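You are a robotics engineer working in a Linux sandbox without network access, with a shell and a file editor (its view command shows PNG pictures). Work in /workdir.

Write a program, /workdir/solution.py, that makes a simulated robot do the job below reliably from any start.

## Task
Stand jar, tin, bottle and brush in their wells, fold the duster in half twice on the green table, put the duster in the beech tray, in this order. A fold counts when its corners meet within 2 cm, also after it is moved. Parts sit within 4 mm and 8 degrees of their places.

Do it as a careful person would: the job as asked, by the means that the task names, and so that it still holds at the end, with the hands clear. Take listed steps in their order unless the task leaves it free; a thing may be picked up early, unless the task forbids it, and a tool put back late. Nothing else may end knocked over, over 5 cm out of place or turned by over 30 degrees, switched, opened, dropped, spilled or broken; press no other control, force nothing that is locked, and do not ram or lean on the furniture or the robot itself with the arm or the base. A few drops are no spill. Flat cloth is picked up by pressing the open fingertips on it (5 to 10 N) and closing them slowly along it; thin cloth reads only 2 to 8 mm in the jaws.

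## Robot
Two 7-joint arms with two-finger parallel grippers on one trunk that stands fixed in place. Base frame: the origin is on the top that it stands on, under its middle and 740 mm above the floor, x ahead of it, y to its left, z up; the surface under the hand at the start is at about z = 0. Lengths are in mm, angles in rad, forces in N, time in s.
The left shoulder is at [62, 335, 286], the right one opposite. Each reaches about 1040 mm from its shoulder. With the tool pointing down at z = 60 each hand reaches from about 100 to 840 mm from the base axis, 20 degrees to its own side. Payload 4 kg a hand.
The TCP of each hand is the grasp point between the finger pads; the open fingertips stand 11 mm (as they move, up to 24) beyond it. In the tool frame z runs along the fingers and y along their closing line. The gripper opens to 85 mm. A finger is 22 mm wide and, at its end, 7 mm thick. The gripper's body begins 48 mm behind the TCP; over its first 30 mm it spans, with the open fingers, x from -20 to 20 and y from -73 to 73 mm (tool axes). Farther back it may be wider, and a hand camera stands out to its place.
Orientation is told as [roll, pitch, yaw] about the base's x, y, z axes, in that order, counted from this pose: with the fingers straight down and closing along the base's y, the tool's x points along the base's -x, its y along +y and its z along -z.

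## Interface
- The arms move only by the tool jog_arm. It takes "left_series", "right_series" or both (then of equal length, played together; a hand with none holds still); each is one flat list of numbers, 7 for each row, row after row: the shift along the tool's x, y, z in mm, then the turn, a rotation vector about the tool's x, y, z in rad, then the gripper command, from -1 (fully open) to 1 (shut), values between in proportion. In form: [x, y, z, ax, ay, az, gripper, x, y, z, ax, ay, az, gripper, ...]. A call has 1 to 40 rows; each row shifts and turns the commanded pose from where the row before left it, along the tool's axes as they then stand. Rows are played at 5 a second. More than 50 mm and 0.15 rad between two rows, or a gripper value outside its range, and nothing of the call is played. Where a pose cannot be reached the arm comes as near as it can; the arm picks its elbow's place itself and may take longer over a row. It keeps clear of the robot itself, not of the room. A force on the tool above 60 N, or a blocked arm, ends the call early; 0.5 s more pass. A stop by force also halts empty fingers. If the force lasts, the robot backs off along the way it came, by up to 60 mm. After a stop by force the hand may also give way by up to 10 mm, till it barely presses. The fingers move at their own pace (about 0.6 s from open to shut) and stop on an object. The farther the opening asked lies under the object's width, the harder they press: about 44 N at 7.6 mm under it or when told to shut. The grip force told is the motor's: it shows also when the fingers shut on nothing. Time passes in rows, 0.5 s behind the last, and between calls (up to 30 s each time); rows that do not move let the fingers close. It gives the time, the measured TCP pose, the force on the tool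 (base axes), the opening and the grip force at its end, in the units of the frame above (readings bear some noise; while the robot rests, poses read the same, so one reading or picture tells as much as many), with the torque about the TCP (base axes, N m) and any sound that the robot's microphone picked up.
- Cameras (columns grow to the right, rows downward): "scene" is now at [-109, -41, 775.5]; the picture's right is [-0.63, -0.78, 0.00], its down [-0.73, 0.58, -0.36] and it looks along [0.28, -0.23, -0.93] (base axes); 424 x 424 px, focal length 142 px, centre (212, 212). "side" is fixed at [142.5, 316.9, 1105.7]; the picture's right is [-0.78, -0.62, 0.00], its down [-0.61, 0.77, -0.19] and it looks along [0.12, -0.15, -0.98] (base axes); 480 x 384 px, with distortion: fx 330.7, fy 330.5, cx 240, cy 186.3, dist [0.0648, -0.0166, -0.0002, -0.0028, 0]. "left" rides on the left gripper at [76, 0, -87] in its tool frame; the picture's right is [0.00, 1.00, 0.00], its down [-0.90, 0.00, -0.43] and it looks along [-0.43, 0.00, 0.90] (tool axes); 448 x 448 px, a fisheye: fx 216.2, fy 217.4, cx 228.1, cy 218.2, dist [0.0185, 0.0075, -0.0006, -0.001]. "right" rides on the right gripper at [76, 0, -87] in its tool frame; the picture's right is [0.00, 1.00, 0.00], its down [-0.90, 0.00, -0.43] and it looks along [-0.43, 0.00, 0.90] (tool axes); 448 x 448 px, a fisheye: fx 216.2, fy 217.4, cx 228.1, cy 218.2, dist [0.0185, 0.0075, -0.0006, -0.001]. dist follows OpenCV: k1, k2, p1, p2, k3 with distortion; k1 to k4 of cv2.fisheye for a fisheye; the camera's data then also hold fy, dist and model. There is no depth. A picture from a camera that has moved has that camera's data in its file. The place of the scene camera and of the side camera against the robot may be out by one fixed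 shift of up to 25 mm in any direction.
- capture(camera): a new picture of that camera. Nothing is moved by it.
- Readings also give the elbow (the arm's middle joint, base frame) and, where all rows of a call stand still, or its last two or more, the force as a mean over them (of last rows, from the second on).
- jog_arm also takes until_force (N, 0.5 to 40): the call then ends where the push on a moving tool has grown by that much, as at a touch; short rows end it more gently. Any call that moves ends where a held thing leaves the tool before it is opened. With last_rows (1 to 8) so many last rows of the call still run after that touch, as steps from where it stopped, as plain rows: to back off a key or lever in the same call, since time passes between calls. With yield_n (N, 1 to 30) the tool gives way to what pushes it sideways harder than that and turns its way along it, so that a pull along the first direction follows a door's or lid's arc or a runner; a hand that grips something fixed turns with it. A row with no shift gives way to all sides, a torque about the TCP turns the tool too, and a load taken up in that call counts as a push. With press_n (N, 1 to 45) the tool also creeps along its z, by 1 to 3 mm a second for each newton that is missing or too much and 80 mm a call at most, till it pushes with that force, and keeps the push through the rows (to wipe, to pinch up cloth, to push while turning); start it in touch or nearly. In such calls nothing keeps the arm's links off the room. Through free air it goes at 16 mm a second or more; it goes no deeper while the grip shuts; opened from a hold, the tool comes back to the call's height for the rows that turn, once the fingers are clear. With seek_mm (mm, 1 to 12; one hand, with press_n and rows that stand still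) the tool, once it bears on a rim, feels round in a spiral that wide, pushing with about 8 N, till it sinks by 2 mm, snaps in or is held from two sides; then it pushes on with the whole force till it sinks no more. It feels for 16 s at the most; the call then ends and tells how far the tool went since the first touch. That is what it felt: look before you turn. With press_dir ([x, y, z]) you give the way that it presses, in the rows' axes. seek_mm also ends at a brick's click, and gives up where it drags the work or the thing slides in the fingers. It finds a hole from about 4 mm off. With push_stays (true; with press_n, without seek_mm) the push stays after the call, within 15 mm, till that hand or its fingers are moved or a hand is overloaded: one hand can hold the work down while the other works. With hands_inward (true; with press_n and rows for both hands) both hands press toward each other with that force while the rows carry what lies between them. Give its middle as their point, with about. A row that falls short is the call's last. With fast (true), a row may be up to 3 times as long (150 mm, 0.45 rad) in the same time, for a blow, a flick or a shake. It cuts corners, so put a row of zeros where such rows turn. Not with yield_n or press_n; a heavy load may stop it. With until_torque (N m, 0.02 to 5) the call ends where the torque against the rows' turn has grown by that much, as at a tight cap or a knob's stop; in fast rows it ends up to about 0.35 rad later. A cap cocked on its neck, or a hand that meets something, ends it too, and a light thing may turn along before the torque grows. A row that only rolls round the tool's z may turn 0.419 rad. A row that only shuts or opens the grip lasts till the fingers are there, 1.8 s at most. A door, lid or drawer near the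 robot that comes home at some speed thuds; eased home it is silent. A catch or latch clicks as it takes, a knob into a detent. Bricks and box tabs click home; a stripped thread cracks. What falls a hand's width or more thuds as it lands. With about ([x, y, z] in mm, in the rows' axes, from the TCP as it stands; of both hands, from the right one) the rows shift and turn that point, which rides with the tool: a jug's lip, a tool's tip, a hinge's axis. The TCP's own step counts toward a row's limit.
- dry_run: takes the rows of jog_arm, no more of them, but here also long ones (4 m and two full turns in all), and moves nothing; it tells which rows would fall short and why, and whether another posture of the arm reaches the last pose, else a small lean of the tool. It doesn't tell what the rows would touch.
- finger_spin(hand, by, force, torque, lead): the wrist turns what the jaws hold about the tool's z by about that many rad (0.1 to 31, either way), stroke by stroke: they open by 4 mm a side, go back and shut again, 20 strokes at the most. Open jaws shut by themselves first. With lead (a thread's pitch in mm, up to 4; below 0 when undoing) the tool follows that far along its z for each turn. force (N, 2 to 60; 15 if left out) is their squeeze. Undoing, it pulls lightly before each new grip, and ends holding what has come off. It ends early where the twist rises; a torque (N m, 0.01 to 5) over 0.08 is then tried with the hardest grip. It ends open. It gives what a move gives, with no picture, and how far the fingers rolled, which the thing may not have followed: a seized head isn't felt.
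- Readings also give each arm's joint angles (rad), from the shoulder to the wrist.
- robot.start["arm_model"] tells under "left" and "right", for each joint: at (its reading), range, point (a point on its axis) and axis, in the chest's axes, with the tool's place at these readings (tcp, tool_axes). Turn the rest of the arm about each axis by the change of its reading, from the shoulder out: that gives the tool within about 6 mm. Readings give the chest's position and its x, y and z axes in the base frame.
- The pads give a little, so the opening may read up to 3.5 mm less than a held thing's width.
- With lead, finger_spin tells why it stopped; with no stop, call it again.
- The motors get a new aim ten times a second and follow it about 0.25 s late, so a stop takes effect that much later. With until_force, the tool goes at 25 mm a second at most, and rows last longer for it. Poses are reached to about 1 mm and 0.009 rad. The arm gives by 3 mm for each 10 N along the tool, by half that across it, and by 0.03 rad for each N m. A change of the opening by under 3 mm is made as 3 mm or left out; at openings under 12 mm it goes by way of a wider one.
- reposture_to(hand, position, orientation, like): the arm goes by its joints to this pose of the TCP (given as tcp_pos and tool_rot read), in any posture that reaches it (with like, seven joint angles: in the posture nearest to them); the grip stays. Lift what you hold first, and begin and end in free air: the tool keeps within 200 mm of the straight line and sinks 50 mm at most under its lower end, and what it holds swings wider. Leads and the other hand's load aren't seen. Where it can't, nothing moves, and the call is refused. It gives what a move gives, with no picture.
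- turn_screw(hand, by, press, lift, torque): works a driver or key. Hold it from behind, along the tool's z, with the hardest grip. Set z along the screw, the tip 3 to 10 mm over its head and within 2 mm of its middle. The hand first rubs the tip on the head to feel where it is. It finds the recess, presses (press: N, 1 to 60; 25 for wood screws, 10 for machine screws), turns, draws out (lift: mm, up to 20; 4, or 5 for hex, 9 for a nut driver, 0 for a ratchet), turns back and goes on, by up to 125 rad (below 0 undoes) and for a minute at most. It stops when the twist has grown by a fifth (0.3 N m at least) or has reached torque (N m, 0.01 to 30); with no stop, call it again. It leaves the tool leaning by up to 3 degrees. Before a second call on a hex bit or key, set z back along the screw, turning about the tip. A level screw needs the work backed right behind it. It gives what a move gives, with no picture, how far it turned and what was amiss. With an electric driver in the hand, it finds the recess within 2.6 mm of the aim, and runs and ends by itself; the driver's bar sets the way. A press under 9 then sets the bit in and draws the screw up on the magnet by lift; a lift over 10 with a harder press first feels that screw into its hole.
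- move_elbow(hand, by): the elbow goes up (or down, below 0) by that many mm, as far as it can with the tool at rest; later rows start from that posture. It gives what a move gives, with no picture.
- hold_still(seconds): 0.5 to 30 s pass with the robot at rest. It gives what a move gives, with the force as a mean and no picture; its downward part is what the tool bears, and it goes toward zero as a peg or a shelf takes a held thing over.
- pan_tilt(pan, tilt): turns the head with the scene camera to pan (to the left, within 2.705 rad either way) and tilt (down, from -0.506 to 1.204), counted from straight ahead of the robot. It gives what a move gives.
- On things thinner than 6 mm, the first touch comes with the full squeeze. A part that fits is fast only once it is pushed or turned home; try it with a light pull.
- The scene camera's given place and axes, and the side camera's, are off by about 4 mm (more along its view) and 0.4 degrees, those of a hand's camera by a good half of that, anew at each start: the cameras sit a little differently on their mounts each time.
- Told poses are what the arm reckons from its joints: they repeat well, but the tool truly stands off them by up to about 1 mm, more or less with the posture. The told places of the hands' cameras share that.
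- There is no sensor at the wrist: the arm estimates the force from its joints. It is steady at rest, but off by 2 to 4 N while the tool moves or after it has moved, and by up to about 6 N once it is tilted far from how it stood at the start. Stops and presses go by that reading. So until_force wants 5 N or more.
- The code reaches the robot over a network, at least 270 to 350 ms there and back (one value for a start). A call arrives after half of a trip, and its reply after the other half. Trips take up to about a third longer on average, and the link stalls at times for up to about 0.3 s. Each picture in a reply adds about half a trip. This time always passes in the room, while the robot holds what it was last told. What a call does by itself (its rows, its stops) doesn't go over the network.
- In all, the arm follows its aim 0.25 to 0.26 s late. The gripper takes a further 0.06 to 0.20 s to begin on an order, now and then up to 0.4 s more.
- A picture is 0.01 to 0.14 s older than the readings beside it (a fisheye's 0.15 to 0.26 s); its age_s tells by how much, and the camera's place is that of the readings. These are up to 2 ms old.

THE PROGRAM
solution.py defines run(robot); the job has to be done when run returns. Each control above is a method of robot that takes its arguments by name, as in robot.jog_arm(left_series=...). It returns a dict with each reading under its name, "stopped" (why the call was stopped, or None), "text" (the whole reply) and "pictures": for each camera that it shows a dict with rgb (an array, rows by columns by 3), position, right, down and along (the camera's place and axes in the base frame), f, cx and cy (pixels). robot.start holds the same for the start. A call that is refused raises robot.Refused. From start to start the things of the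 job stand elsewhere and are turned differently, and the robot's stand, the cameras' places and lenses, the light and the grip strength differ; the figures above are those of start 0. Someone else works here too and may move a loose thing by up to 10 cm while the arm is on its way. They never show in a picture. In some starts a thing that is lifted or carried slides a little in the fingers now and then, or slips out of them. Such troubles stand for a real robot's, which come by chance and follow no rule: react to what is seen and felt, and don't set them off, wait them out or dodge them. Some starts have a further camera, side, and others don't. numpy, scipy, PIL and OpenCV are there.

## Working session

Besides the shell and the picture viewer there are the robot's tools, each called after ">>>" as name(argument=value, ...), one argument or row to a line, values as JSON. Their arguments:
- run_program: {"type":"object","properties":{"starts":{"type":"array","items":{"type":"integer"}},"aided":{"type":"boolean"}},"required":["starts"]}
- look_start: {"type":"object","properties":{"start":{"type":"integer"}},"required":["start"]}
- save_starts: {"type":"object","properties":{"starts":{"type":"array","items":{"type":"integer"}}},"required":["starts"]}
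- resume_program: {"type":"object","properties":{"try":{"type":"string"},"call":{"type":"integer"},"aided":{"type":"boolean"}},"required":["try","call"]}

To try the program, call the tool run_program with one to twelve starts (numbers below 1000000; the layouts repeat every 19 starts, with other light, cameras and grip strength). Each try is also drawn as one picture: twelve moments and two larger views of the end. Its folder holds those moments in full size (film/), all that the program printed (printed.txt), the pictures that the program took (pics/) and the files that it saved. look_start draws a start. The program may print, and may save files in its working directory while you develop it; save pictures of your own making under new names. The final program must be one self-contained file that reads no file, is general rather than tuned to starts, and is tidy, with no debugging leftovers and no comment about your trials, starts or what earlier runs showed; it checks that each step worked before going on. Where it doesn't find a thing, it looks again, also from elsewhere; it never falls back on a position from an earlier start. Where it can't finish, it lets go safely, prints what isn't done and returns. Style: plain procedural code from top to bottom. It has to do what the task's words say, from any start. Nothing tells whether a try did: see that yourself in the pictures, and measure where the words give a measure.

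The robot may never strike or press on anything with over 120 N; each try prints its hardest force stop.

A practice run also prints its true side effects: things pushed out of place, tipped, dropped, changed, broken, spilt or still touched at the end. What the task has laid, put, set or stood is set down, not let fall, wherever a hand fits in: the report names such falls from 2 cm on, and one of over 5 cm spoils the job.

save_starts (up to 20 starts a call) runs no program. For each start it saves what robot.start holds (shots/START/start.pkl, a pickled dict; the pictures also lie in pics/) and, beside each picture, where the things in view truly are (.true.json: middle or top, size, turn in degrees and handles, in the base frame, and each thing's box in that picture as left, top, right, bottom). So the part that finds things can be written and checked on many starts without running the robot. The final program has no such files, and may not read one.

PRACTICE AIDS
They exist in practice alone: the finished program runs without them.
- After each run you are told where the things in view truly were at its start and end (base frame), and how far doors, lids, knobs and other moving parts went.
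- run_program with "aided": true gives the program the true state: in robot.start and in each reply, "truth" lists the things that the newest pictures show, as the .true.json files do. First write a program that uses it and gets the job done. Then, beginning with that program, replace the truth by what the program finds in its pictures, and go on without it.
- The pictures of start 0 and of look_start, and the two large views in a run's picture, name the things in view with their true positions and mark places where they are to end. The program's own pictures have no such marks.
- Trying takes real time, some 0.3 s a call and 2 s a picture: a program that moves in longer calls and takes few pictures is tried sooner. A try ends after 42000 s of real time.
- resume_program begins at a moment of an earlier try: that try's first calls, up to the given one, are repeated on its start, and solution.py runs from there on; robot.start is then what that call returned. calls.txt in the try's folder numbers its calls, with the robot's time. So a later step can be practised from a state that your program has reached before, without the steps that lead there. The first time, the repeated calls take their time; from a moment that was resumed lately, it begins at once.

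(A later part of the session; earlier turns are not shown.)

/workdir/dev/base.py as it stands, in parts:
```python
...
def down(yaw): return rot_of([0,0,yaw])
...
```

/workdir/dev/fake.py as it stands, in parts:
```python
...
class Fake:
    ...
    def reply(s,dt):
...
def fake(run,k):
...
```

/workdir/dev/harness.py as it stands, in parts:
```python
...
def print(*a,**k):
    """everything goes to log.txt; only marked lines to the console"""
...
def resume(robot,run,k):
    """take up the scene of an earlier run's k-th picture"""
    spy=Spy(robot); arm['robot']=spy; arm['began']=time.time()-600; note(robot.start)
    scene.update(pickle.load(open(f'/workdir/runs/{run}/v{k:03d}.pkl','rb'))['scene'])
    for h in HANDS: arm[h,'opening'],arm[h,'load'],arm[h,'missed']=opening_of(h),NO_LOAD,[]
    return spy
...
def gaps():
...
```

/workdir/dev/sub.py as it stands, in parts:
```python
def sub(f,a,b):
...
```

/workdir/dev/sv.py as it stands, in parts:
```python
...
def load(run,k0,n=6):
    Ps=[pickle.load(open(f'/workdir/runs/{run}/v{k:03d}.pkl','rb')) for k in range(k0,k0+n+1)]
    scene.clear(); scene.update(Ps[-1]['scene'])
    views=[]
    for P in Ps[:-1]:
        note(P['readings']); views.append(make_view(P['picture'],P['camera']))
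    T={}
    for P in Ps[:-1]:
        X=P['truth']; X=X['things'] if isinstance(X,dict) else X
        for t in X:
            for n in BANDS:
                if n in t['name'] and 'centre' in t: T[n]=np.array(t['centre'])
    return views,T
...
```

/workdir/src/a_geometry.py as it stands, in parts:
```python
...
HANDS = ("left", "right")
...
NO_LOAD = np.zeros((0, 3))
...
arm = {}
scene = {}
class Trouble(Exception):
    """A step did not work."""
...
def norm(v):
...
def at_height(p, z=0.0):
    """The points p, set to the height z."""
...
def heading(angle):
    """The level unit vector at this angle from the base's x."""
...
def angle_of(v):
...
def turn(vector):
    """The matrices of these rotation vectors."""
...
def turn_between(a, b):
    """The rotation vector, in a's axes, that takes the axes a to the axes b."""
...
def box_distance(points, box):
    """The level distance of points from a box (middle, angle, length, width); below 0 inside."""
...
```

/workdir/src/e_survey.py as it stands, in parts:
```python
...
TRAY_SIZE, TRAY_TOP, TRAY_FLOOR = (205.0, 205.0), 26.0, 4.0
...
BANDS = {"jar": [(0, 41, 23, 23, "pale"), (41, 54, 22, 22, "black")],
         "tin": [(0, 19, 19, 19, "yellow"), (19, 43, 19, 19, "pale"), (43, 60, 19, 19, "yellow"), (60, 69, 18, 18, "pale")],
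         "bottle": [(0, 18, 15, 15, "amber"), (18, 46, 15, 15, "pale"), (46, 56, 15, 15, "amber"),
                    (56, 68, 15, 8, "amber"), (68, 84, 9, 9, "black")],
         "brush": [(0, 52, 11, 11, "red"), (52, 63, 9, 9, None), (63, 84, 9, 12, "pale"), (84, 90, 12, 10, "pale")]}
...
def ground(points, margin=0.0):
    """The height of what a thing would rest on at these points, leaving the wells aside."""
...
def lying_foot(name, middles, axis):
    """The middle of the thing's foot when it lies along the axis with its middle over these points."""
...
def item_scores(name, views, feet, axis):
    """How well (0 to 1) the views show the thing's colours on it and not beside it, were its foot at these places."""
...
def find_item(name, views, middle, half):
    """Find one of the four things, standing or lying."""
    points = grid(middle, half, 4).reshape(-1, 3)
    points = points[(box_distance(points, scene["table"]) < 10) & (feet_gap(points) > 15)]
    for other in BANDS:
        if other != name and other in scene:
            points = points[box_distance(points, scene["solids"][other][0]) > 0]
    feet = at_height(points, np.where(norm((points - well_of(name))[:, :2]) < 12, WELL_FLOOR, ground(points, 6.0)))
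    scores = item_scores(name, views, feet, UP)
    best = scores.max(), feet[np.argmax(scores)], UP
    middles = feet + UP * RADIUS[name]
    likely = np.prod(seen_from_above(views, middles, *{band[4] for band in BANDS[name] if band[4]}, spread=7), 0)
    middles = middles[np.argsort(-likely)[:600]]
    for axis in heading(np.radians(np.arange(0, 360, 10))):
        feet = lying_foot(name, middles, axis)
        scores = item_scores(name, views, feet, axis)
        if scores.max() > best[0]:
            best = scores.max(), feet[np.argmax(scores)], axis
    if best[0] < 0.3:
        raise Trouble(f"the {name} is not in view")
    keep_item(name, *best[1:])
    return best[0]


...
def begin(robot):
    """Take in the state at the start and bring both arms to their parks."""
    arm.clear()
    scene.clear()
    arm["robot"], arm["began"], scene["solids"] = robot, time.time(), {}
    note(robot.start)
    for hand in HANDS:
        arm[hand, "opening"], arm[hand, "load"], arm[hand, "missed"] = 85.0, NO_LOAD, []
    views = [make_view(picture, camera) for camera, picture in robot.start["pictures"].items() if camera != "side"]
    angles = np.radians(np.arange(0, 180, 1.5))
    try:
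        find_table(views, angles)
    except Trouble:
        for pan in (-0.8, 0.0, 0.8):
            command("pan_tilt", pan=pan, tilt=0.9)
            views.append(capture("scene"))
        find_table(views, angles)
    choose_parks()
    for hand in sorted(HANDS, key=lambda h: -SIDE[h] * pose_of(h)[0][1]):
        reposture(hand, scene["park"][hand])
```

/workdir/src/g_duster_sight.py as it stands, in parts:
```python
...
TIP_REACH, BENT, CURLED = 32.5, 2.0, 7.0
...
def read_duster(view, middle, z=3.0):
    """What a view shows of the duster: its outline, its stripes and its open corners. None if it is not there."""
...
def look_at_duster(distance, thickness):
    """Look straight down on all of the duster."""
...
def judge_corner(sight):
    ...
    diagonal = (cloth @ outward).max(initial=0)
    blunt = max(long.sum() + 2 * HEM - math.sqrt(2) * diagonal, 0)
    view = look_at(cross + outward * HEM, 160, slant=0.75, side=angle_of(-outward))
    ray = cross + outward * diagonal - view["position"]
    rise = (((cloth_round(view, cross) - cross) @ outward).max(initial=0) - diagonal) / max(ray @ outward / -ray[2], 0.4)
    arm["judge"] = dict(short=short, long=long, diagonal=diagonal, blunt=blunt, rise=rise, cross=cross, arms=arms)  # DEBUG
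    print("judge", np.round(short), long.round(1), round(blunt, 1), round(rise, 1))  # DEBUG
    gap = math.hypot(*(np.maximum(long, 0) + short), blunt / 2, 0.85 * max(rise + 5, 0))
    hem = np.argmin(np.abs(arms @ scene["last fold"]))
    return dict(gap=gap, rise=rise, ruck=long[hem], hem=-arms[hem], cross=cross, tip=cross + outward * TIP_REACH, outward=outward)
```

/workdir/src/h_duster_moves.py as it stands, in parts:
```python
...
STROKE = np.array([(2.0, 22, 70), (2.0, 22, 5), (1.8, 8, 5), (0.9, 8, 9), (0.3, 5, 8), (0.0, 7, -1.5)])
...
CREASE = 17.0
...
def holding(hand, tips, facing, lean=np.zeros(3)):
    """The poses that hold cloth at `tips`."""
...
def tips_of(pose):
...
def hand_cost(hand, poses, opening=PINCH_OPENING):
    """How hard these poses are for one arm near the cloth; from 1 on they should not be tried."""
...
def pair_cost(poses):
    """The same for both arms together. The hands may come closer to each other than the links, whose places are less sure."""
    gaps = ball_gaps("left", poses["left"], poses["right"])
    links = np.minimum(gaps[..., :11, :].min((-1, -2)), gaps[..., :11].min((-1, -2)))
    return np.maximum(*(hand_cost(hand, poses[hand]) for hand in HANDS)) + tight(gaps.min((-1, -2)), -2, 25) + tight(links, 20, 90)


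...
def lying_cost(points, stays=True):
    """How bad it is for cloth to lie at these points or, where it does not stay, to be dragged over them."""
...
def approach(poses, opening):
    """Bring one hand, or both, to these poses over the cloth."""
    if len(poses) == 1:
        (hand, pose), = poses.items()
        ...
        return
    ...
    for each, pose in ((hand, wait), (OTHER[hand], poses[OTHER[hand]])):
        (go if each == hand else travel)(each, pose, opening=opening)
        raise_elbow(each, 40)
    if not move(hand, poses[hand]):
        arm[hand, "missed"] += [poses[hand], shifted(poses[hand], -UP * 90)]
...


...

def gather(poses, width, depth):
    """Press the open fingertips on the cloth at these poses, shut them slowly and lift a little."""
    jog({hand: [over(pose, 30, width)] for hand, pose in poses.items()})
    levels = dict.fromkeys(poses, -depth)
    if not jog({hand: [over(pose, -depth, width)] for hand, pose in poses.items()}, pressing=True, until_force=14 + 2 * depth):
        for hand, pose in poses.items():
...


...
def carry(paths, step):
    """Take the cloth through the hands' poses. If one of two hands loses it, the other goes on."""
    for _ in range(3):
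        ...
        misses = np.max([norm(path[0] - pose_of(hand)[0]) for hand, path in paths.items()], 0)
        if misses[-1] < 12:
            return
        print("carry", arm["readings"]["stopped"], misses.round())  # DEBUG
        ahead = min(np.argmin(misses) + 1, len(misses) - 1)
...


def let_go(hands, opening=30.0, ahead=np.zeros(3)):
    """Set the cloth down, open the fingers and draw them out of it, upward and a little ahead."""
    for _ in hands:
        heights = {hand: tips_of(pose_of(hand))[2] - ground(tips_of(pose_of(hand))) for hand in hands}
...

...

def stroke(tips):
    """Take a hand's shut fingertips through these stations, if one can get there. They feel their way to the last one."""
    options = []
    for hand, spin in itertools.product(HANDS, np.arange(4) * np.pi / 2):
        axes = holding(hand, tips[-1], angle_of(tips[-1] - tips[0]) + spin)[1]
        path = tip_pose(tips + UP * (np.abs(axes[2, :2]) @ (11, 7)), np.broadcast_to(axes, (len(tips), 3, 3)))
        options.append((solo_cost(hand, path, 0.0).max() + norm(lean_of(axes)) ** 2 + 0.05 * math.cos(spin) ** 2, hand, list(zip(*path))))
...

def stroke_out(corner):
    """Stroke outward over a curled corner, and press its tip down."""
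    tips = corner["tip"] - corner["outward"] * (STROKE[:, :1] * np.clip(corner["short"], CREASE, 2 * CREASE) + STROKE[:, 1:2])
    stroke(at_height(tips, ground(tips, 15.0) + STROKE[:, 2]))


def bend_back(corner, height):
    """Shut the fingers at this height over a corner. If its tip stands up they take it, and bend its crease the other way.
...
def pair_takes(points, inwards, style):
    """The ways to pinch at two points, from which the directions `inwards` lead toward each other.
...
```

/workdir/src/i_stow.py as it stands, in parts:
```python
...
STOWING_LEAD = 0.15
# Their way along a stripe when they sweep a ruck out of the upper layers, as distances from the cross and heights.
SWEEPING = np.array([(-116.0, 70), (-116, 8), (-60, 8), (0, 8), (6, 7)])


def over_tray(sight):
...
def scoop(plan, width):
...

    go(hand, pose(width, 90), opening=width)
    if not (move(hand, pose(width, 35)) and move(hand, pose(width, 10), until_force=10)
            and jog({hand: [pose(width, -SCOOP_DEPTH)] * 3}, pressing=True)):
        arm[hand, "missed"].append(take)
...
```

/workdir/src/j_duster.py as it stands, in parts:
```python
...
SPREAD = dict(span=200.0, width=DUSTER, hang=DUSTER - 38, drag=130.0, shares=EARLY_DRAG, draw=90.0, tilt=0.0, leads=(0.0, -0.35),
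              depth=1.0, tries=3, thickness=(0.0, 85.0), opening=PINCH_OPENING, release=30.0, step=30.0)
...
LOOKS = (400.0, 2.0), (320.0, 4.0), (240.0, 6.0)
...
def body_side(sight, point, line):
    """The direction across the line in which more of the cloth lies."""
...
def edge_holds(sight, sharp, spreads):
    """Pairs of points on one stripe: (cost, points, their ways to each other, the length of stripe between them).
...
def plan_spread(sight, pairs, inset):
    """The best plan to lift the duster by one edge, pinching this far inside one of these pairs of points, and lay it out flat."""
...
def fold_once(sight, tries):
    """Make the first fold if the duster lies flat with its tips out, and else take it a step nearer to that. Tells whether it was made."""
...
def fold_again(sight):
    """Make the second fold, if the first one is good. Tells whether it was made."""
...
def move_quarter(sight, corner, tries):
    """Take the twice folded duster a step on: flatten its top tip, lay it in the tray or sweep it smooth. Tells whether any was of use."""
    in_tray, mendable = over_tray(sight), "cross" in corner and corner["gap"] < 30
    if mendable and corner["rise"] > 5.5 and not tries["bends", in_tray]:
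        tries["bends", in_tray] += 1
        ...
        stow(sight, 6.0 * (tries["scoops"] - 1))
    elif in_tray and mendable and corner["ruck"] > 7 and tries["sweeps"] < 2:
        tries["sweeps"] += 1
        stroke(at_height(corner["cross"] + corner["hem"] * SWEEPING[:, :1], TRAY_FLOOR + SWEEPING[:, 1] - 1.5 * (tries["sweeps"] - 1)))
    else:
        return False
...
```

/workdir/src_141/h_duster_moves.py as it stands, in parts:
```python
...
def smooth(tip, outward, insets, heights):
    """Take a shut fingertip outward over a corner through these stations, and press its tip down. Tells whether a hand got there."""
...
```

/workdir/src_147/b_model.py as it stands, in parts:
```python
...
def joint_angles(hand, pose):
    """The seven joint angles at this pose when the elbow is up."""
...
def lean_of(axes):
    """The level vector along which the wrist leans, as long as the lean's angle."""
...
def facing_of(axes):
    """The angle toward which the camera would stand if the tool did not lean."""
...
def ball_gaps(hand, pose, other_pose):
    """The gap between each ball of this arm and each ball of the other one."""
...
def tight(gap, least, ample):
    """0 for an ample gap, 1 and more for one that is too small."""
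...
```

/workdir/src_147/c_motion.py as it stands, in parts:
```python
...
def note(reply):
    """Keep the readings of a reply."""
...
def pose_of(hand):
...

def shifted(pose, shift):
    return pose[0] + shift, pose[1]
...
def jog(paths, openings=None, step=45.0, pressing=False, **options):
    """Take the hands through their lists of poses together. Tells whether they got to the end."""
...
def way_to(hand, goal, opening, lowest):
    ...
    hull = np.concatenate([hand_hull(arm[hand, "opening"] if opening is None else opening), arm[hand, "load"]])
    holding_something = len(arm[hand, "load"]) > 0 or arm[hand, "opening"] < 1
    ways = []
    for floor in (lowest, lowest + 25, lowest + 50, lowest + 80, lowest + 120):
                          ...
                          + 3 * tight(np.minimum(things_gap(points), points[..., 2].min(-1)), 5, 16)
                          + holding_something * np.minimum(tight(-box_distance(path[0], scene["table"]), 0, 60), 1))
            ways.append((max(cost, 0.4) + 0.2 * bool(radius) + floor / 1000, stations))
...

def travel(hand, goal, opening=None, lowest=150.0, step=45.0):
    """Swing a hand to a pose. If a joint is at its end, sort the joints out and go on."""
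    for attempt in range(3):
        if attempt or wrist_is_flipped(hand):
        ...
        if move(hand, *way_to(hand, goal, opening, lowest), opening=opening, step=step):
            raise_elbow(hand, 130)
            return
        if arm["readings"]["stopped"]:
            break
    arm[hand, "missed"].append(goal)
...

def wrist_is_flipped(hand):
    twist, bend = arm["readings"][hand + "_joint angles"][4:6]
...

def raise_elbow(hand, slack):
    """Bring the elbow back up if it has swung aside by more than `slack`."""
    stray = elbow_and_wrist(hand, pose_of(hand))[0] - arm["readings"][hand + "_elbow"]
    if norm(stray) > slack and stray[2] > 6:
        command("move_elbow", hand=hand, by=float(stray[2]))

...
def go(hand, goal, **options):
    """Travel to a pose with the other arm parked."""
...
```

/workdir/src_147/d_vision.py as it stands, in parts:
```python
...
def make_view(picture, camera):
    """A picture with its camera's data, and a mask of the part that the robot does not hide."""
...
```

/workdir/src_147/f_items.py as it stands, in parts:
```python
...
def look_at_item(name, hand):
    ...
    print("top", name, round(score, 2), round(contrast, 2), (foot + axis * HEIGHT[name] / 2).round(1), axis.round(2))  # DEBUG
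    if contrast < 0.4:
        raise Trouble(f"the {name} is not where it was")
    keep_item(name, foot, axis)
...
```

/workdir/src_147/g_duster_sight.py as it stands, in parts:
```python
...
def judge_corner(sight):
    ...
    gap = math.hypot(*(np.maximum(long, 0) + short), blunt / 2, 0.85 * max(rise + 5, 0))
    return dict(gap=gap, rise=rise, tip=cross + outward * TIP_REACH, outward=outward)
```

```bash
cd /workdir; cp -r src src_148; cat > /tmp/e.py <<'E'
exec(open('/workdir/dev/sub.py').read())
sub('e_survey.py','''    middles = middles[np.argsort(-likely)[:600]]
''','''    middles = middles[np.argsort(-likely)[:15000]]
    rough = np.max([item_scores(name, views, lying_foot(name, middles, axis), axis) for axis in heading(np.arange(8) * np.pi / 4)], 0)
    middles = np.concatenate([middles[:500], middles[500:][np.argsort(-rough[500:])[:200]]])
''')
sub('i_stow.py','''# Their way along a stripe when they sweep a ruck out of the upper layers, as distances from the cross and heights.
SWEEPING = np.array([(-116.0, 70), (-116, 8), (-60, 8), (0, 8), (6, 7)])
''','')
sub('j_duster.py','''    elif in_tray and mendable and corner["ruck"] > 7 and tries["sweeps"] < 2:
        tries["sweeps"] += 1
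        stroke(at_height(corner["cross"] + corner["hem"] * SWEEPING[:, :1], TRAY_FLOOR + SWEEPING[:, 1] - 1.5 * (tries["sweeps"] - 1)))
''','')
sub('j_duster.py','''flatten its top tip, lay it in the tray or sweep it smooth. Tells whether any was of use."""
    in_tray, mendable = over_tray(sight), "cross" in corner and corner["gap"] < 30
    if mendable and corner["rise"] > 5.5 and not tries["bends", in_tray]:''','''flatten its top tip or lay it in the tray. Tells whether either was of use."""
    in_tray = over_tray(sight)
    if corner["gap"] < 30 and corner["rise"] > 5.5 and not tries["bends", in_tray]:''')
sub('g_duster_sight.py','''    hem = np.argmin(np.abs(arms @ scene["last fold"]))
    return dict(gap=gap, rise=rise, ruck=long[hem], hem=-arms[hem], cross=cross, tip=cross + outward * TIP_REACH, outward=outward)''','''    return dict(gap=gap, rise=rise, tip=cross + outward * TIP_REACH, outward=outward)''')
E
python3 /tmp/e.py; python3 dev/sv.py | grep jar; cat runs/1[34]*/log.txt | grep "^top " | awk '{print $2, $3, $4}' > /tmp/top.txt; python3 - <<'E'
import numpy as np,glob,re
rows=[]
for f in glob.glob('/workdir/runs/1[2-4]*/log.txt'):
    L=open(f).read().split('\n')
    for i,l in enumerate(L):
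        if l.startswith('top '):
            p=l.split(); nxt=[x for x in L[i+1:i+6] if x.startswith(('near','held','Looking','nudge'))]
            good=any(x.startswith('held') for x in nxt) and not any('not in the fingers' in x for x in nxt)
            near=[x.split()[2:4] for x in nxt if x.startswith('near')]
            rows.append((p[1],float(p[2]),float(p[3]),l.endswith('1.]'),good,near[0] if near else None,f[14:26]))
for n in ('jar','tin','bottle','brush'):
    for st in (True,False):
        R=[r for r in rows if r[0]==n and r[3]==st and r[4]]
        if R: print(n,st,len(R),'min score',min(r[1] for r in R),'min contrast',min(r[2] for r in R),'min sum',round(min(r[1]+r[2] for r in R),2),'near score min',sorted(float(r[5][0]) for r in R)[:4])
print([r for r in rows if not r[4]])
E
```

```text
11 jar 0.68 (array([414.,  74.,  23.]), array([0.5, 0.9, 0. ])) true [414.  70.  23.] 0.68 [0.5 0.9 0. ] 3.5
26 jar 0.64 (array([482., 206.,  23.]), array([0.5, 0.9, 0. ])) true [481. 200.  23.] 0.66 [0.3 0.9 0. ] 3.7
60 jar 0.6 (array([482., 206.,  23.]), array([0.5, 0.9, 0. ])) true [481. 200.  23.] 0.6 [0.5 0.9 0. ] 3.6
jar True 89 min score 0.68 min contrast 0.62 min sum 1.56 near score min [0.43, 0.56, 0.57, 0.57]
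jar False 3 min score 0.52 min contrast 1.66 min sum 2.18 near score min [0.87, 0.92, 0.94]
tin True 89 min score 0.53 min contrast 1.01 min sum 1.64 near score min [0.49, 0.5, 0.51, 0.54]
tin False 47 min score 0.74 min contrast 1.1 min sum 1.84 near score min [0.1, 0.2, 0.22, 0.26]
bottle True 85 min score 0.58 min contrast 1.04 min sum 1.72 near score min [0.47, 0.51, 0.52, 0.6]
bottle False 29 min score 0.74 min contrast 0.92 min sum 1.69 near score min [0.47, 0.48, 0.51, 0.51]
brush True 84 min score 0.62 min contrast 0.87 min sum 1.63 near score min [0.49, 0.51, 0.51, 0.52]
[('tin', 0.94, 2.02, True, False, ['0.01', '0.32'], '134_start94/'), ('jar', 0.9, 0.67, True, False, ['0.01', '0.24'], '141_start114'), ('jar', 0.86, 0.86, True, False, ['0.05', '0.35'], '128_start51/'), ('tin', 0.92, 1.93, True, False, ['0.01', '0.11'], '141_start117'), ('jar', 0.85, 0.92, True, False, ['0.02', '0.27'], '132_start80/'), ('jar', 0.51, 0.74, False, False, ['0.08', '0.79'], '148_start111'), ('jar', 0.63, 1.87, False, False, ['0.06', '0.72'], '148_start111'), ('jar', 0.53, 0.72, False, False, ['0.06', '0.72'], '148_start111'), ('jar', 0.54, 0.65, False, False, ['0.07', '0.79'], '148_start111'), ('jar', 0.52, 0.59, False, False, ['0.42', '0.81'], '148_start111'), ('jar', 0.53, 0.64, False, False, ['0.06', '0.8'], '148_start111'), ('jar', 0.59, 0.44, False, False, None, '148_start111'), ('jar', 0.57, 0.64, False, False, ['0.06', '0.78'], '148_start111'), ('jar', 0.52, 0.6, False, False, ['0.28', '0.84'], '148_start111'), ('jar', 0.91, 0.81, True, False, ['0.01', '0.14'], '128_start39/'), ('jar', 0.95, 0.72, True, False, ['0.02', '0.17'], '141_start112'), ('jar', 0.7, 1.66, True, False, ['0.55', '1.47'], '132_start85/'), ('tin', 0.84, 1.64, True, False, ['0.73', '1.46'], '132_start85/'),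 ('bottle', 0.8, 1.09, False, False, ['0.55', '1.38'], '132_start85/'), ('bottle', 0.74, 1.22, True, False, ['0.82', '1.28'], '132_start85/'), ('brush', 0.79, 1.3, True, False, ['0.72', '1.13'], '132_start85/'), ('jar', 0.78, 1.11, True, False, ['0.62', '1.37'], '132_start73/'), ('tin', 0.85, 1.27, False, False, ['0.92', '1.24'], '132_start73/'), ('tin', 0.9, 1.14, False, False, ['0.61', '1.19'], '132_start73/'), ('tin', 0.89, 1.58, True, False, ['0.89', '1.38'], '132_start73/'), ('bottle', 0.59, 1.12, True, False, ['0.73', '1.24'], '132_start73/'), ('brush', 0.66, 1.18, True, False, ['0.59', '0.99'], '132_start73/'), ('jar', 0.89, 0.71, True, False, ['0.01', '0.2'], '148_start101'), ('tin', 0.91, 1.91, True, False, ['0.01', '0.13'], '128_start42/'), ('jar', 0.91, 1.13, True, False, ['0.01', '0.22'], '148_start106'), ('jar', 0.8, 0.88, True, False, ['0.01', '0.17'], '148_start119')]
```

```bash
cd /workdir; cat > /tmp/p.py <<'E'
import glob,pickle
exec(''.join(open(f).read() for f in sorted(glob.glob('/workdir/src_148/[a-j]_*.py'))))
d=pickle.load(open('/workdir/runs/148_start96/v060.pkl','rb'))
scene.update(d['scene']); note(d['readings'])
for h in HANDS: arm[h,'opening'],arm[h,'load'],arm[h,'missed']=85.0,NO_LOAD,[]
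view=make_view(d['picture'],d['camera']); sight=read_duster(view,scene['solids']['duster'][0][0],2.0); scene['solids']['duster']=sight['box'],60.0
for inset in (0,16):
    plan=plan_spread(sight,edge_holds(sight,[],0),inset); P=plan['take']
    g=ball_gaps('left',P['left'],P['right']); print([tips_of(P[h]).round() for h in HANDS],[lean_of(P[h][1]).round(2) for h in HANDS],[round(float(facing_of(P[h][1])),2) for h in HANDS],pair_cost(P),[hand_cost(h,P[h]) for h in HANDS])
    for i in np.argsort(g.ravel())[:6]: print(np.unravel_index(i,g.shape),round(g.ravel()[i]))
    print('links',g[:11].min(),g[:,:11].min())
E
sleep 1; python3 /tmp/p.py; sed -n '292,304p' runs/148_start96/calls.txt | tr '\n' ';'; ls runs/148_start96/film
```

```text
edge 152 0.98 inf
edge 140 1.31 inf
edge 140 1.45 inf
292 876.9 s jog_arm;293 877.2 s capture;294 879.5 s jog_arm;295 879.9 s capture;296 898.1 s jog_arm;297 904.1 s jog_arm;298 905.7 s jog_arm;299 906.9 s jog_arm;300 909.6 s jog_arm;301 936.6 s jog_arm;302 938.1 s jog_arm;303 941.9 s jog_arm;304 942.9 s jog_arm;00_0s.png
01_42s.png
02_112s.png
03_190s.png
04_263s.png
05_371s.png
06_518s.png
07_714s.png
08_937s.png
09_1177s.png
10_1381s.png
11_1534s.pngTraceback (most recent call last):
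  File "/tmp/p.py", line 8, in <module>
    plan=plan_spread(sight,edge_holds(sight,[],0),inset); P=plan['take']
                                                            ~~~~^^^^^^^^
KeyError: 'take'
```

```bash
cd /workdir; cat > /tmp/p.py <<'E'
import glob,pickle
exec(''.join(open(f).read() for f in sorted(glob.glob('/workdir/src_148/[a-j]_*.py'))))
d=pickle.load(open('/workdir/runs/148_start96/v060.pkl','rb'))
scene.update(d['scene']); note(d['readings'])
print(d['readings']['left_joint angles'],d['readings']['right_joint angles'])
for h in HANDS: arm[h,'opening'],arm[h,'load'],arm[h,'missed']=85.0,NO_LOAD,[]
view=make_view(d['picture'],d['camera']); m=scene['solids']['duster'][0][0]; sight=read_duster(view,m,2.0+ground(m)); scene['solids']['duster']=sight['box'],60.0
for cost,points,inwards,span in edge_holds(sight,[],0)[:1]:
  for inset in (0,16):
    body = body_side(sight, np.mean(points, 0), points[1] - points[0])
    for t in sorted(pair_takes(points+body*inset,inwards,SPREAD),key=lambda t:t[0])[:3]:
        P=t[4]; g=ball_gaps('left',P['left'],P['right']); print(round(t[0],2),[tips_of(P[h]).round() for h in HANDS],[lean_of(P[h][1]).round(2) for h in HANDS],[round(float(facing_of(P[h][1])),2) for h in HANDS],[round(hand_cost(h,P[h]),2) for h in HANDS])
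        print('   ',[(tuple(map(int,np.unravel_index(i,g.shape))),round(g.ravel()[i])) for i in np.argsort(g.ravel())[:4]],'links',g[:11].min().round(),g[:,:11].min().round())
E
python3 /tmp/p.py; grep -h "^pair" runs/14[178]_*/log.txt | awk '{print int($2)}' | sort -n | uniq -c | tr '\n' ';'
```

```text
[0.923, -0.208, -0.113, 1.887, -0.023, 1.459, 0.044] [-0.684, -0.056, 0.878, 1.827, 0.044, 1.353, -0.045]
4.63 [array([164., 162.,   0.]), array([144.,  10.,   0.])] [array([ 0. , -0.2,  0. ]), array([-0.03, -0.3 ,  0.  ])] [1.6, -1.66] [np.float64(1.13), np.float64(4.63)]
    [((19, 19), 42), ((15, 19), 60), ((14, 19), 65), ((19, 15), 70)] links 106.0 106.0
4.83 [array([164., 162.,   0.]), array([144.,  10.,   0.])] [array([ 0. , -0.2,  0. ]), array([-0.03, -0.3 ,  0.  ])] [1.6, -1.66] [np.float64(1.13), np.float64(4.63)]
    [((19, 19), 42), ((15, 19), 60), ((14, 19), 65), ((19, 15), 70)] links 106.0 106.0
5.09 [array([164., 162.,   0.]), array([144.,  10.,   0.])] [array([ 0. , -0.2,  0. ]), array([-0.01, -0.1 ,  0.  ])] [1.6, 1.48] [np.float64(1.13), np.float64(2.62)]
    [((19, 16), -15), ((15, 16), -4), ((14, 17), 4), ((14, 18), 11)] links 71.0 74.0
3.21 [array([180., 160.,   0.]), array([160.,   8.,   0.])] [array([ 0. , -0.2,  0. ]), array([-0.03, -0.3 ,  0.  ])] [1.6, -1.66] [np.float64(0.95), np.float64(3.21)]
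    [((19, 19), 42), ((15, 19), 60), ((14, 19), 65), ((19, 15), 70)] links 110.0 110.0
3.41 [array([180., 160.,   0.]), array([160.,   8.,   0.])] [array([ 0. , -0.2,  0. ]), array([-0.03, -0.3 ,  0.  ])] [1.6, -1.66] [np.float64(0.95), np.float64(3.21)]
    [((19, 19), 42), ((15, 19), 60), ((14, 19), 65), ((19, 15), 70)] links 110.0 110.0
3.96 [array([180., 160.,   0.]), array([160.,   8.,   0.])] [array([ 0. , -0.2,  0. ]), array([-0.01, -0.1 ,  0.  ])] [1.6, 1.48] [np.float64(0.95), np.float64(1.51)]
    [((19, 16), -15), ((15, 16), -4), ((14, 17), 4), ((14, 18), 11)] links 74.0 77.0
      2 -1;    133 0;    119 1;    108 2;     56 3;     19 4;      8 5;      5 6;      1 7;
```

View /workdir/runs/148_start96/film/08_937s.png

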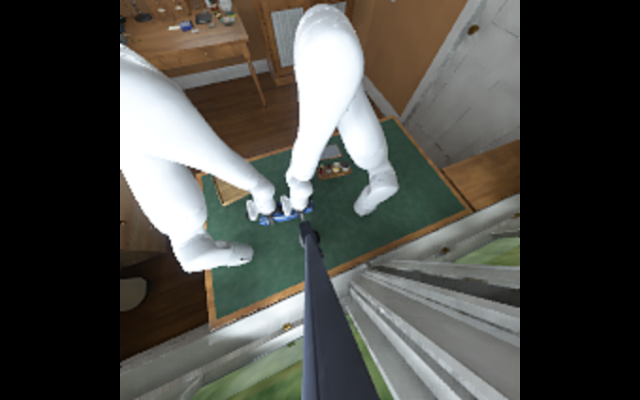

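```bash
cd /workdir; cat > /tmp/e.py <<'E'
exec(open('/workdir/dev/sub.py').read())
sub('h_duster_moves.py','''    links = np.minimum(gaps[..., :11, :].min((-1, -2)), gaps[..., :11].min((-1, -2)))
    return np.maximum(*(hand_cost(hand, poses[hand]) for hand in HANDS)) + tight(gaps.min((-1, -2)), -2, 25) + tight(links, 20, 90)
''','''    least, links = gaps.min((-1, -2)), np.minimum(gaps[..., :11, :].min((-1, -2)), gaps[..., :11].min((-1, -2)))
    return (np.maximum(*(hand_cost(hand, poses[hand]) for hand in HANDS))
            + tight(least, -2, 25) + tight(least, -7, -4) + tight(links, 20, 90))
''')
sub('h_duster_moves.py','''def stroke(tips):
    """Take a hand's shut fingertips through these stations, if one can get there. They feel their way to the last one."""
    options = []
    for hand, spin in itertools.product(HANDS, np.arange(4) * np.pi / 2):
        axes = holding(hand, tips[-1], angle_of(tips[-1] - tips[0]) + spin)[1]
''','''def stroke_out(corner):
    """Stroke outward over a curled corner with shut fingertips, if a hand can get there, and press its tip down."""
    tips = corner["tip"] - corner["outward"] * (STROKE[:, :1] * np.clip(corner["short"], CREASE, 2 * CREASE) + STROKE[:, 1:2])
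    tips, options = at_height(tips, ground(tips, 15.0) + STROKE[:, 2]), []
    for hand, spin in itertools.product(HANDS, np.arange(4) * np.pi / 2):
        axes = holding(hand, tips[-1], angle_of(corner["outward"]) + spin)[1]
''')
sub('h_duster_moves.py','''def stroke_out(corner):
    """Stroke outward over a curled corner, and press its tip down."""
    tips = corner["tip"] - corner["outward"] * (STROKE[:, :1] * np.clip(corner["short"], CREASE, 2 * CREASE) + STROKE[:, 1:2])
    stroke(at_height(tips, ground(tips, 15.0) + STROKE[:, 2]))


''','')
sub('h_duster_moves.py','''def let_go(hands, opening=30.0, ahead=np.zeros(3)):
    """Set the cloth down, open the fingers and draw them out of it, upward and a little ahead."""
''','''def take_back(hands):
    """If a carry was cut short where the cloth cannot be set down, bring it back over the place where it was taken."""
    for _ in range(3):
        tips = np.array([tips_of(pose_of(hand)) for hand in hands])
        if tips[:, 2].min() < 70 or lying_cost(tips) < 0.1 + lying_cost(np.array([tips_of(arm[hand, "taken"]) for hand in hands])):
            return
        paths = {}
        for hand in hands:
            (position, axes), (place, axes_there) = pose_of(hand), arm[hand, "taken"]
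            halfway = at_height((position + place) / 2, max(position[2], 280)), axes @ turn(turn_between(axes, axes_there) / 2)
            paths[hand] = [halfway, (at_height(place, 200), axes_there)]
        print("take back", tips.round().tolist())  # DEBUG
        jog(paths, step=25.0)
    if max(box_distance(pose_of(hand)[0], scene["table"]) for hand in hands) > -20:
        raise Trouble("the duster cannot be brought back over the table")


def let_go(hands, opening=30.0, ahead=np.zeros(3)):
    """Set the cloth down, open the fingers and draw them out of it, upward and a little ahead."""
    take_back(hands)
''')
sub('h_duster_moves.py','''    gather(poses, width, depth)
    for hand, pose in poses.items():
''','''    arm.update({(hand, "taken"): pose for hand, pose in poses.items()})
    gather(poses, width, depth)
    for hand, pose in poses.items():
''')
sub('i_stow.py','''    go(hand, pose(width, 90), opening=width)
''','''    go(hand, pose(width, 90), opening=width)
    arm[hand, "taken"] = take
''')
sub('h_duster_moves.py','''        (go if each == hand else travel)(each, pose, opening=opening)
        raise_elbow(each, 40)
''','''        (go if each == hand else travel)(each, pose, opening=opening, slack=40)
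''')
sub('c_motion.py','''def travel(hand, goal, opening=None, lowest=150.0, step=45.0):
    """Swing a hand to a pose. If a joint is at its end, sort the joints out and go on."""
''','''def travel(hand, goal, opening=None, lowest=150.0, step=45.0, slack=130.0):
    """Swing a hand to a pose. If a joint is at its end, or is about to get there, sort the joints out and go on."""
''')
sub('c_motion.py','''            raise_elbow(hand, 130)
            return
        if arm["readings"]["stopped"]:
''','''            raise_elbow(hand, slack)
            if attempt or is_laden(hand) or not shoulder_is_flipped(hand):
                return
        elif arm["readings"]["stopped"]:
''')
sub('c_motion.py','''def wrist_is_flipped(hand):''','''def shoulder_is_flipped(hand):
    return abs(arm["readings"][hand + "_joint angles"][0] - joint_angles(hand, pose_of(hand))[0]) > 1.6


def wrist_is_flipped(hand):''')
sub('c_motion.py','''    holding_something = len(arm[hand, "load"]) > 0 or arm[hand, "opening"] < 1
''','')
sub('c_motion.py','''+ holding_something * np''','''+ is_laden(hand) * np''')
sub('c_motion.py','''def shifted(pose, shift):''','''def is_laden(hand):
    return len(arm[hand, "load"]) > 0 or arm[hand, "opening"] < 1


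def shifted(pose, shift):''')
sub('f_items.py','''    if contrast < 0.4:
        raise Trouble(f"the {name} is not where it was")''','''    if contrast < 0.4 or contrast + score < 1.3:
        raise Trouble(f"the {name} is not where it was")''')
E
python3 /tmp/e.py; grep -h -B3 "do not come up alike" runs/14[178]_*/log.txt | grep "lifted\|scooped" | tr '\n' ';'; echo; grep -n -A6 "def turn_between\|def turn(" src/a_geometry.py; cat dev/fake.py | head -70; for r in 147_start109 147_start102 148_start100 147_start116; do grep -B1 "^carry" runs/$r/log.txt | sed 's/out of reach, approached as far as the arm can//' | cut -c1-170 | head -12; done
```

```text
lifted [2.9, 3.2];lifted [3.3, 3.0];lifted [2.4, 2.8];scooped 0.0;scooped 2.6;lifted [3.8, 2.1];lifted [2.5, 4.0];lifted [4.3, 3.1];lifted [4.3, 2.4];lifted [2.3, 2.8];
75:def turn(vector):
76-    """The matrices of these rotation vectors."""
77-    vector = np.asarray(vector, float)
78-    return Rotation.from_rotvec(vector.reshape(-1, 3)).as_matrix().reshape(vector.shape + (3,))
79-
80-
81:def turn_between(a, b):
82-    """The rotation vector, in a's axes, that takes the axes a to the axes b."""
83-    return Rotation.from_matrix(a.T @ b).as_rotvec()
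84-
85-
86-def tool_axes(facing, lean=(0.0, 0.0, 0.0)):
87-    """Tool axes with the camera toward the angle `facing` and the wrist leaning along the level vector `lean`."""
# a kinematic stand-in for the robot, to catch slips in the code before a long run
import pickle,sys,os,glob
os.makedirs('/tmp/fake',exist_ok=True); os.chdir('/tmp/fake')
exec(compile(open('/workdir/solution.py').read(),'solution','exec'))
class Fake:
    class Refused(Exception): pass
    def __init__(s,run,k):
        s.run=run; s.load(k); s.start=dict(s.d['readings'],truth=s.d['truth'],pictures={}); s.r=dict(s.start); s.cloth=4.
        s.pose={h:(np.array(s.r[h+'_tcp_pos'],float),Rotation.from_euler('xyz',s.r[h+'_tool_rot']).as_matrix()@TOOL_DOWN) for h in HANDS}
    def load(s,k): s.d=pickle.load(open(f'/workdir/runs/{s.run}/v{k:03d}.pkl','rb'))
    def reply(s,dt):
        s.r=dict(s.r,time_s=s.r['time_s']+dt+.9,stopped=None,text='',truth=s.d['truth'])
        for h in HANDS:
            p,a=s.pose[h]; s.r[h+'_tcp_pos']=p.tolist(); s.r[h+'_tool_rot']=Rotation.from_matrix(a@TOOL_DOWN).as_euler('xyz').tolist()
            s.r[h+'_joint angles']=joint_angles(h,(p,a)).tolist(); s.r[h+'_elbow']=elbow_and_wrist(h,(p,a))[0].tolist()
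        return s.r
    def jog_arm(s,left_series=None,right_series=None,**k):
        n=0
        for h,rows in (('left',left_series),('right',right_series)):
            if rows:
                R=np.reshape(rows,(-1,7)); n=len(R); p,a=s.pose[h]; assert n<=40 and norm(R[:,:3]).max()<=50 and norm(R[:,3:6]).max()<=.15
                for r in R: p=p+a@r[:3]; a=a@turn(r[3:6])
                s.pose[h]=p,a; s.r[h+'_opening']=max(42.5*(1-R[-1,6]),s.cloth)
        return s.reply(n*.2)
    def move_elbow(s,**k): return s.reply(1)
    def hold_still(s,seconds): return s.reply(seconds)
    def reposture_to(s,hand,position,orientation,like):
        s.pose[hand]=np.array(position),Rotation.from_euler('xyz',orientation).as_matrix()@TOOL_DOWN; return s.reply(4)
    def capture(s,camera): return dict(s.reply(0),pictures={camera:s.d['picture']})
def fake(run,k):
    r=Fake(run,k); spy=resume(r,run,k); spy.quiet=True; return r
   [264] jog_arm t=904.7 ["right hand : row 17 (row 17: the arm would meet the robot's body; short by 21.0 mm and 0.052 rad)"]
carry None [293. 207. 114.  20. 136.]
   [265] jog_arm t=905.7 ["right hand : row 1 (row 1: the arm would meet the robot's body; short by 27.0 mm and 0.07 rad)"]
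carry None [136.]
   [266] jog_arm t=906.7 ["right hand : row 1 (row 1: the arm would meet the robot's body; short by 27.0 mm and 0.07 rad)"]
carry None [136.]
   [267] jog_arm t=907.8 ["right hand : row 1 (row 1: the arm would meet the robot's body; short by 22.0 mm and 0.052 rad)"]
carry None [152. 158. 217. 335. 449. 519.]
   [268] jog_arm t=908.8 ["right hand : row 1 (row 1: the arm would meet the robot's body; short by 20.0 mm and 0.052 rad)"]
carry None [157. 205. 316. 431. 501.]
   [269] jog_arm t=909.8 ["right hand : row 1 (row 1: the arm would meet the robot's body; short by 20.0 mm and 0.035 rad)"]
carry None [204. 316. 429. 501.]
   [342] jog_arm t=1201.2 ['left hand : row 7 (row 7: the arm would meet the other arm; short by 8.0 mm and 0.035 rad)']
carry None [72. 43. 15. 22. 51.]
   [343] jog_arm t=1202.6 ['left hand : row 3 (row 3: the arm would meet the other arm; short by 14.0 mm and 0.052 rad)', 'right hand out of reach, approached as far as t
carry None [ 6. 30.]
   [344] jog_arm t=1204.0 ['stops so far: 1', 'stopped in row 3 (left hand): the arm was blocked (arm near the other arm); the commanded pose is now the measured one']
carry stopped in row 3 (left hand): the arm was blocked (arm near the other arm); the commanded pose is now the measured one [18.]
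   [345] jog_arm t=1207.5 ['right hand : row 13 (row 13: joint 1, 6 at its end (1 is at the shoulder); short by 6.0 mm and 0.0 rad)', 'stops so far: 1']
carry None [214. 171. 101.  18.  58.  96.]
   [346] jog_arm t=1208.5 ['right hand : row 1 (row 1: joint 1, 6 at its end (1 is at the shoulder); short by 19.0 mm and 0.0 rad)', 'stops so far: 1']
carry None [58. 96.]
   [347] jog_arm t=1209.5 ['right hand : row 1 (row 1: joint 1, 6 at its end (1 is at the shoulder); short by 18.0 mm and 0.0 rad)', 'stops so far: 1']
carry None [95.]
   [290] jog_arm t=1041.8 ['left hand : row 15 (row 15: the arm would meet the other arm; short by 14.0 mm and 0.017 rad)']
carry None [259. 216. 162.  56.  67. 131.]
   [291] jog_arm t=1042.8 ['left hand : row 1 (row 1: the arm would meet the other arm; short by 9.0 mm and 0.017 rad)', 'right hand out of reach, approached as far as th
carry None [ 60. 124.]
   [292] jog_arm t=1043.9 ['left hand : row 1 (row 1: the arm would meet the other arm; short by 18.0 mm and 0.017 rad)']
carry None [121.]
   [324] jog_arm t=1109.5 ["right hand : row 19 (row 19: the arm would meet the robot's body; short by 3.0 mm and 0.0 rad)"]
carry None [285. 237. 153.  55.  22.  61.]
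   [325] jog_arm t=1110.5 ["right hand : row 1 (row 1: the arm would meet the robot's body; short by 20.0 mm and 0.035 rad)"]
carry None [61.]
   [326] jog_arm t=1111.6 ["right hand : row 1 (row 1: the arm would meet the robot's body; short by 20.0 mm and 0.035 rad)"]
carry None [61.]
```

```bash
cd /workdir; cat > /tmp/e.py <<'E'
exec(open('/workdir/dev/sub.py').read())
s=open('/workdir/src/h_duster_moves.py').read()
old=s[s.index('def take_back'):s.index('def let_go')]
sub('h_duster_moves.py',old,'''def take_back(hands):
    """Where a carry was cut short, go back along its way until there is room to set the cloth down."""
    while True:
        tips = np.linspace(tips_of(pose_of(hands[0])), tips_of(pose_of(hands[-1])), 5)
        if tips[:, 2].min() < 70 or lying_cost(tips[:, None] + 50 * heading(np.arange(8) * np.pi / 4)).max() < 2:
            return
        if not arm["trail"]:
            break
        print("take back", tips[[0, -1]].round().tolist())  # DEBUG
        jog({hand: [pose] for hand, pose in arm["trail"].pop().items()}, step=25.0)
    if box_distance(tips, scene["table"]).mean() > -10:
        raise Trouble("the duster cannot be brought back over the table")


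''')
sub('h_duster_moves.py','''    arm.update({(hand, "taken"): pose for hand, pose in poses.items()})
''','''    arm["trail"] = []
''')
sub('i_stow.py','''    arm[hand, "taken"] = take
''','''    arm["trail"] = []
''')
sub('e_survey.py','''    arm["robot"], arm["began"], scene["solids"] = robot, time.time(), {}''','''    arm["robot"], arm["began"], arm["trail"], scene["solids"] = robot, time.time(), [], {}''')
sub('h_duster_moves.py','''        if misses[-1] < 12:
            return
''','''        passed = len(misses) if misses[-1] < 12 else np.argmin(misses)
        arm["trail"] += [{hand: (path[0][index], path[1][index]) for hand, path in paths.items()} for index in range(passed)]
        if passed == len(misses):
            return
''')
sub('h_duster_moves.py','''"""Take the cloth through the hands' poses. If one''','''"""Take the cloth through the hands' poses, and note those that it has passed. If one''')
E
python3 /tmp/e.py; sed -i "s/arm\['began'\]=time.time()-600;/arm['began']=time.time()-600; arm['trail']=[];/" dev/harness.py; sh dev/build.sh "src/z_run.py dev/harness.py dev/x63.py"; cat > /tmp/t.py <<'E'
exec(open('/workdir/dev/fake.py').read())
import builtins
P=builtins.print
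CAP=1e9
# a first fold whose carry is blocked beyond the table's edge
r=fake('148_start118',59); r.cloth=2.
sight=look_at_duster(*LOOKS[0]); tries=collections.Counter(tips=1)
orig=r.jog_arm
def blocked(left_series=None,right_series=None,**k):
    if left_series and right_series and arm['left','opening']<1:
        L=np.reshape(left_series,(-1,7)); R=np.reshape(right_series,(-1,7))
        for a,b in zip(L,R):
            before=dict(r.pose); out=orig(list(a),list(b))
            if r.pose['left'][0][1]<140: r.pose=before; out=r.reply(0); out['text']='left hand out of reach'; return out
        return out
    return orig(left_series,right_series,**k)
r.jog_arm=blocked
_jog=jog
def jog(paths,*a,**k):
    if k.get('until_force')==8: P('set down at',[p[-1][0].round() for p in paths.values()])
    return _jog(paths,*a,**k)
P(fold_once(sight,tries))
# second folds still plan as cheaply
for run,k in (('148_start103',48),('148_start112',45),('148_start106',61),('148_start104',44)):
    r=fake(run,k); r.cloth=4.; sight=look_at_duster(*LOOKS[1]); P(run,fold_again(sight))
r=fake('148_start112',47); sight=look_at_duster(*LOOKS[2]); r.load(50); P(move_quarter(sight,dict(gap=10,rise=0),collections.Counter()))
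r=fake('148_start118',46); sight=look_at_duster(*LOOKS[0]); P(fold_once(sight,collections.Counter()))
E
timeout 200 python3 /tmp/t.py; grep "take back\|second plan\|^pair\|stroke\|^stow" /tmp/fake/log.txt | cut -c1-200; grep -h "second plan" runs/148_start{103,112,106,104}/log.txt
```

```text
set down at [array([470., 144.,  38.]), array([ 393., -112.,   38.])]
True
148_start103 True
148_start112 True
148_start106 True
148_start104 True
True
set down at [array([ 172., -195.,   25.])]
False
pair 2.05 267 [[329.0, 509.0, 0.0], [269.0, 249.0, 0.0]] -> [[286.0, -65.0, 11.0], [194.0, -315.0, 11.0]] [-0.94  0.34  0.  ]
second plan 0.84
pair 0.84 136 [[377.0, -16.0, 0.0], [289.0, -119.0, 0.0]] -> [[458.0, -20.0, 11.0], [322.0, -20.0, 11.0]] [0. 1. 0.]
second plan 1.99
pair 1.99 131 [[392.0, -152.0, 0.0], [523.0, -151.0, 0.0]] -> [[375.0, 21.0, 11.0], [505.0, -1.0, 11.0]] [0.17 0.98 0.  ]
second plan 0.84
pair 0.84 134 [[295.0, -92.0, 0.0], [427.0, -113.0, 0.0]] -> [[417.0, 33.0, 11.0], [463.0, -93.0, 11.0]] [0.94 0.34 0.  ]
second plan 0.85
pair 0.85 131 [[377.0, 323.0, 0.0], [468.0, 229.0, 0.0]] -> [[586.0, 186.0, 11.0], [494.0, 94.0, 11.0]] [ 0.71 -0.71  0.  ]
stow 0.04 left [ 0. -0.  0.] [0.08 1.   0.  ]
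stroke right 0.35 [ 165. -204.   -2.] [0.32 0.38 0.  ]
second plan 1.09
second plan 2.01
second plan 0.94
second plan 0.84
second plan 0.88
```

```bash
cd /workdir; python3 - <<'E'
exec(open('/workdir/dev/sub.py').read())
sub('h_duster_moves.py','50 * heading(np.arange(8) * np.pi / 4)).max() < 2:','60 * heading(np.arange(8) * np.pi / 4)).max() < 0.6:')
E
sh dev/build.sh "src/z_run.py dev/harness.py dev/x63.py"; sed -i '/^# second folds/,$d' /tmp/t.py; timeout 200 python3 /tmp/t.py; grep "take back\|^carry" /tmp/fake/log.txt | cut -c1-200
cat > /tmp/s3.py <<'E'
exec(open('/workdir/dev/sv.py').read().split("if __name__")[0])
import os
runs=[os.path.basename(d) for d in sorted(glob.glob('/workdir/runs/14[78]_*'))]
for run in runs[int(sys.argv[1])::2]:
    n=next(k for k in range(1,12) if 'jar' in pickle.load(open(f'/workdir/runs/{run}/v{k:03d}.pkl','rb'))['scene'])-1
    views,T=load(run,1,n)
    for x in BANDS: scene.pop(x,None)
    out=[]
    for name in ("tin", "brush", "jar", "bottle"):
        s=find_item(name,views,scene['table'][0],750); out.append(f"{name} {s:.2f} {norm((scene['solids'][name][0][0]-T[name])[:2]):.0f}")
    print(run,out,flush=True)
E
(OMP_NUM_THREADS=1 timeout 280 python3 /tmp/s3.py 0 > /tmp/o0 2>&1 &); OMP_NUM_THREADS=1 timeout 280 python3 /tmp/s3.py 1; sleep 3; cat /tmp/o0
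```

```text
set down at [array([329., 509.,  38.]), array([269., 249.,  38.])]
True
carry None [245.  98.  49. 194. 349.]
carry None [194. 349.]
carry None [349.]
carry None [340. 323. 302. 320. 354. 375.]
carry None [320. 354. 375.]
carry None [354. 375.]
take back [[470.0, 144.0, 262.0], [393.0, -112.0, 262.0]]
take back [[470.0, 144.0, 262.0], [393.0, -112.0, 262.0]]
take back [[470.0, 144.0, 262.0], [393.0, -112.0, 262.0]]
take back [[435.0, 235.0, 262.0], [362.0, -22.0, 262.0]]
take back [[382.0, 372.0, 262.0], [315.0, 114.0, 262.0]]
147_start102 ['tin 0.85 6', 'brush 0.68 4', 'jar 0.91 1', 'bottle 0.69 9']
147_start105 ['tin 0.73 3', 'brush 0.76 2', 'jar 0.88 4', 'bottle 0.68 1']
147_start109 ['tin 0.70 2', 'brush 0.69 3', 'jar 0.86 2', 'bottle 0.76 4']
147_start112 ['tin 0.81 2', 'brush 0.82 2', 'jar 0.91 3', 'bottle 0.70 2']
147_start116 ['tin 0.71 2', 'brush 0.83 4', 'jar 0.89 6', 'bottle 0.69 7']
147_start99 ['tin 0.92 1', 'brush 0.71 4', 'jar 0.83 3', 'bottle 0.62 1']
148_start101 ['tin 0.81 4', 'brush 0.71 3', 'jar 0.88 2', 'bottle 0.66 3']
148_start104 ['tin 0.74 1', 'brush 0.83 3', 'jar 0.69 3', 'bottle 0.73 2']
148_start107 ['tin 0.69 4', 'brush 0.80 7', 'jar 0.83 5', 'bottle 0.77 5']
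148_start112 ['tin 0.82 2', 'brush 0.82 2', 'jar 0.92 3', 'bottle 0.70 2']
148_start118 ['tin 0.89 1', 'brush 0.67 1', 'jar 0.79 1', 'bottle 0.58 1']
148_start96 ['tin 0.63 5', 'brush 0.87 7', 'jar 0.91 2', 'bottle 0.64 7']
147_start100 ['tin 0.92 1', 'brush 0.78 1', 'jar 0.88 2', 'bottle 0.76 2']
147_start104 ['tin 0.76 1', 'brush 0.82 1', 'jar 0.69 3', 'bottle 0.73 2']
147_start108 ['tin 0.85 2', 'brush 0.69 1', 'jar 0.86 2', 'bottle 0.68 4']
147_start110 ['tin 0.87 2', 'brush 0.81 6', 'jar 0.66 8', 'bottle 0.79 4']
147_start114 ['tin 0.80 5', 'brush 0.72 3', 'jar 0.84 6', 'bottle 0.71 6']
147_start117 ['tin 0.80 3', 'brush 0.69 4', 'jar 0.66 4', 'bottle 0.70 3']
148_start100 ['tin 0.92 1', 'brush 0.80 5', 'jar 0.89 6', 'bottle 0.78 2']
148_start103 ['tin 0.55 1', 'brush 0.80 6', 'jar 0.88 6', 'bottle 0.68 3']
148_start106 ['tin 0.65 3', 'brush 0.78 0', 'jar 0.92 3', 'bottle 0.80 4']
148_start111 ['tin 0.87 6', 'brush 0.71 4', 'jar 0.71 3', 'bottle 0.63 3']
148_start113 ['tin 0.95 2', 'brush 0.76 1', 'jar 0.79 2', 'bottle 0.75 1']
148_start119 ['tin 0.90 1', 'brush 0.81 6', 'jar 0.82 6', 'bottle 0.72 5']
```

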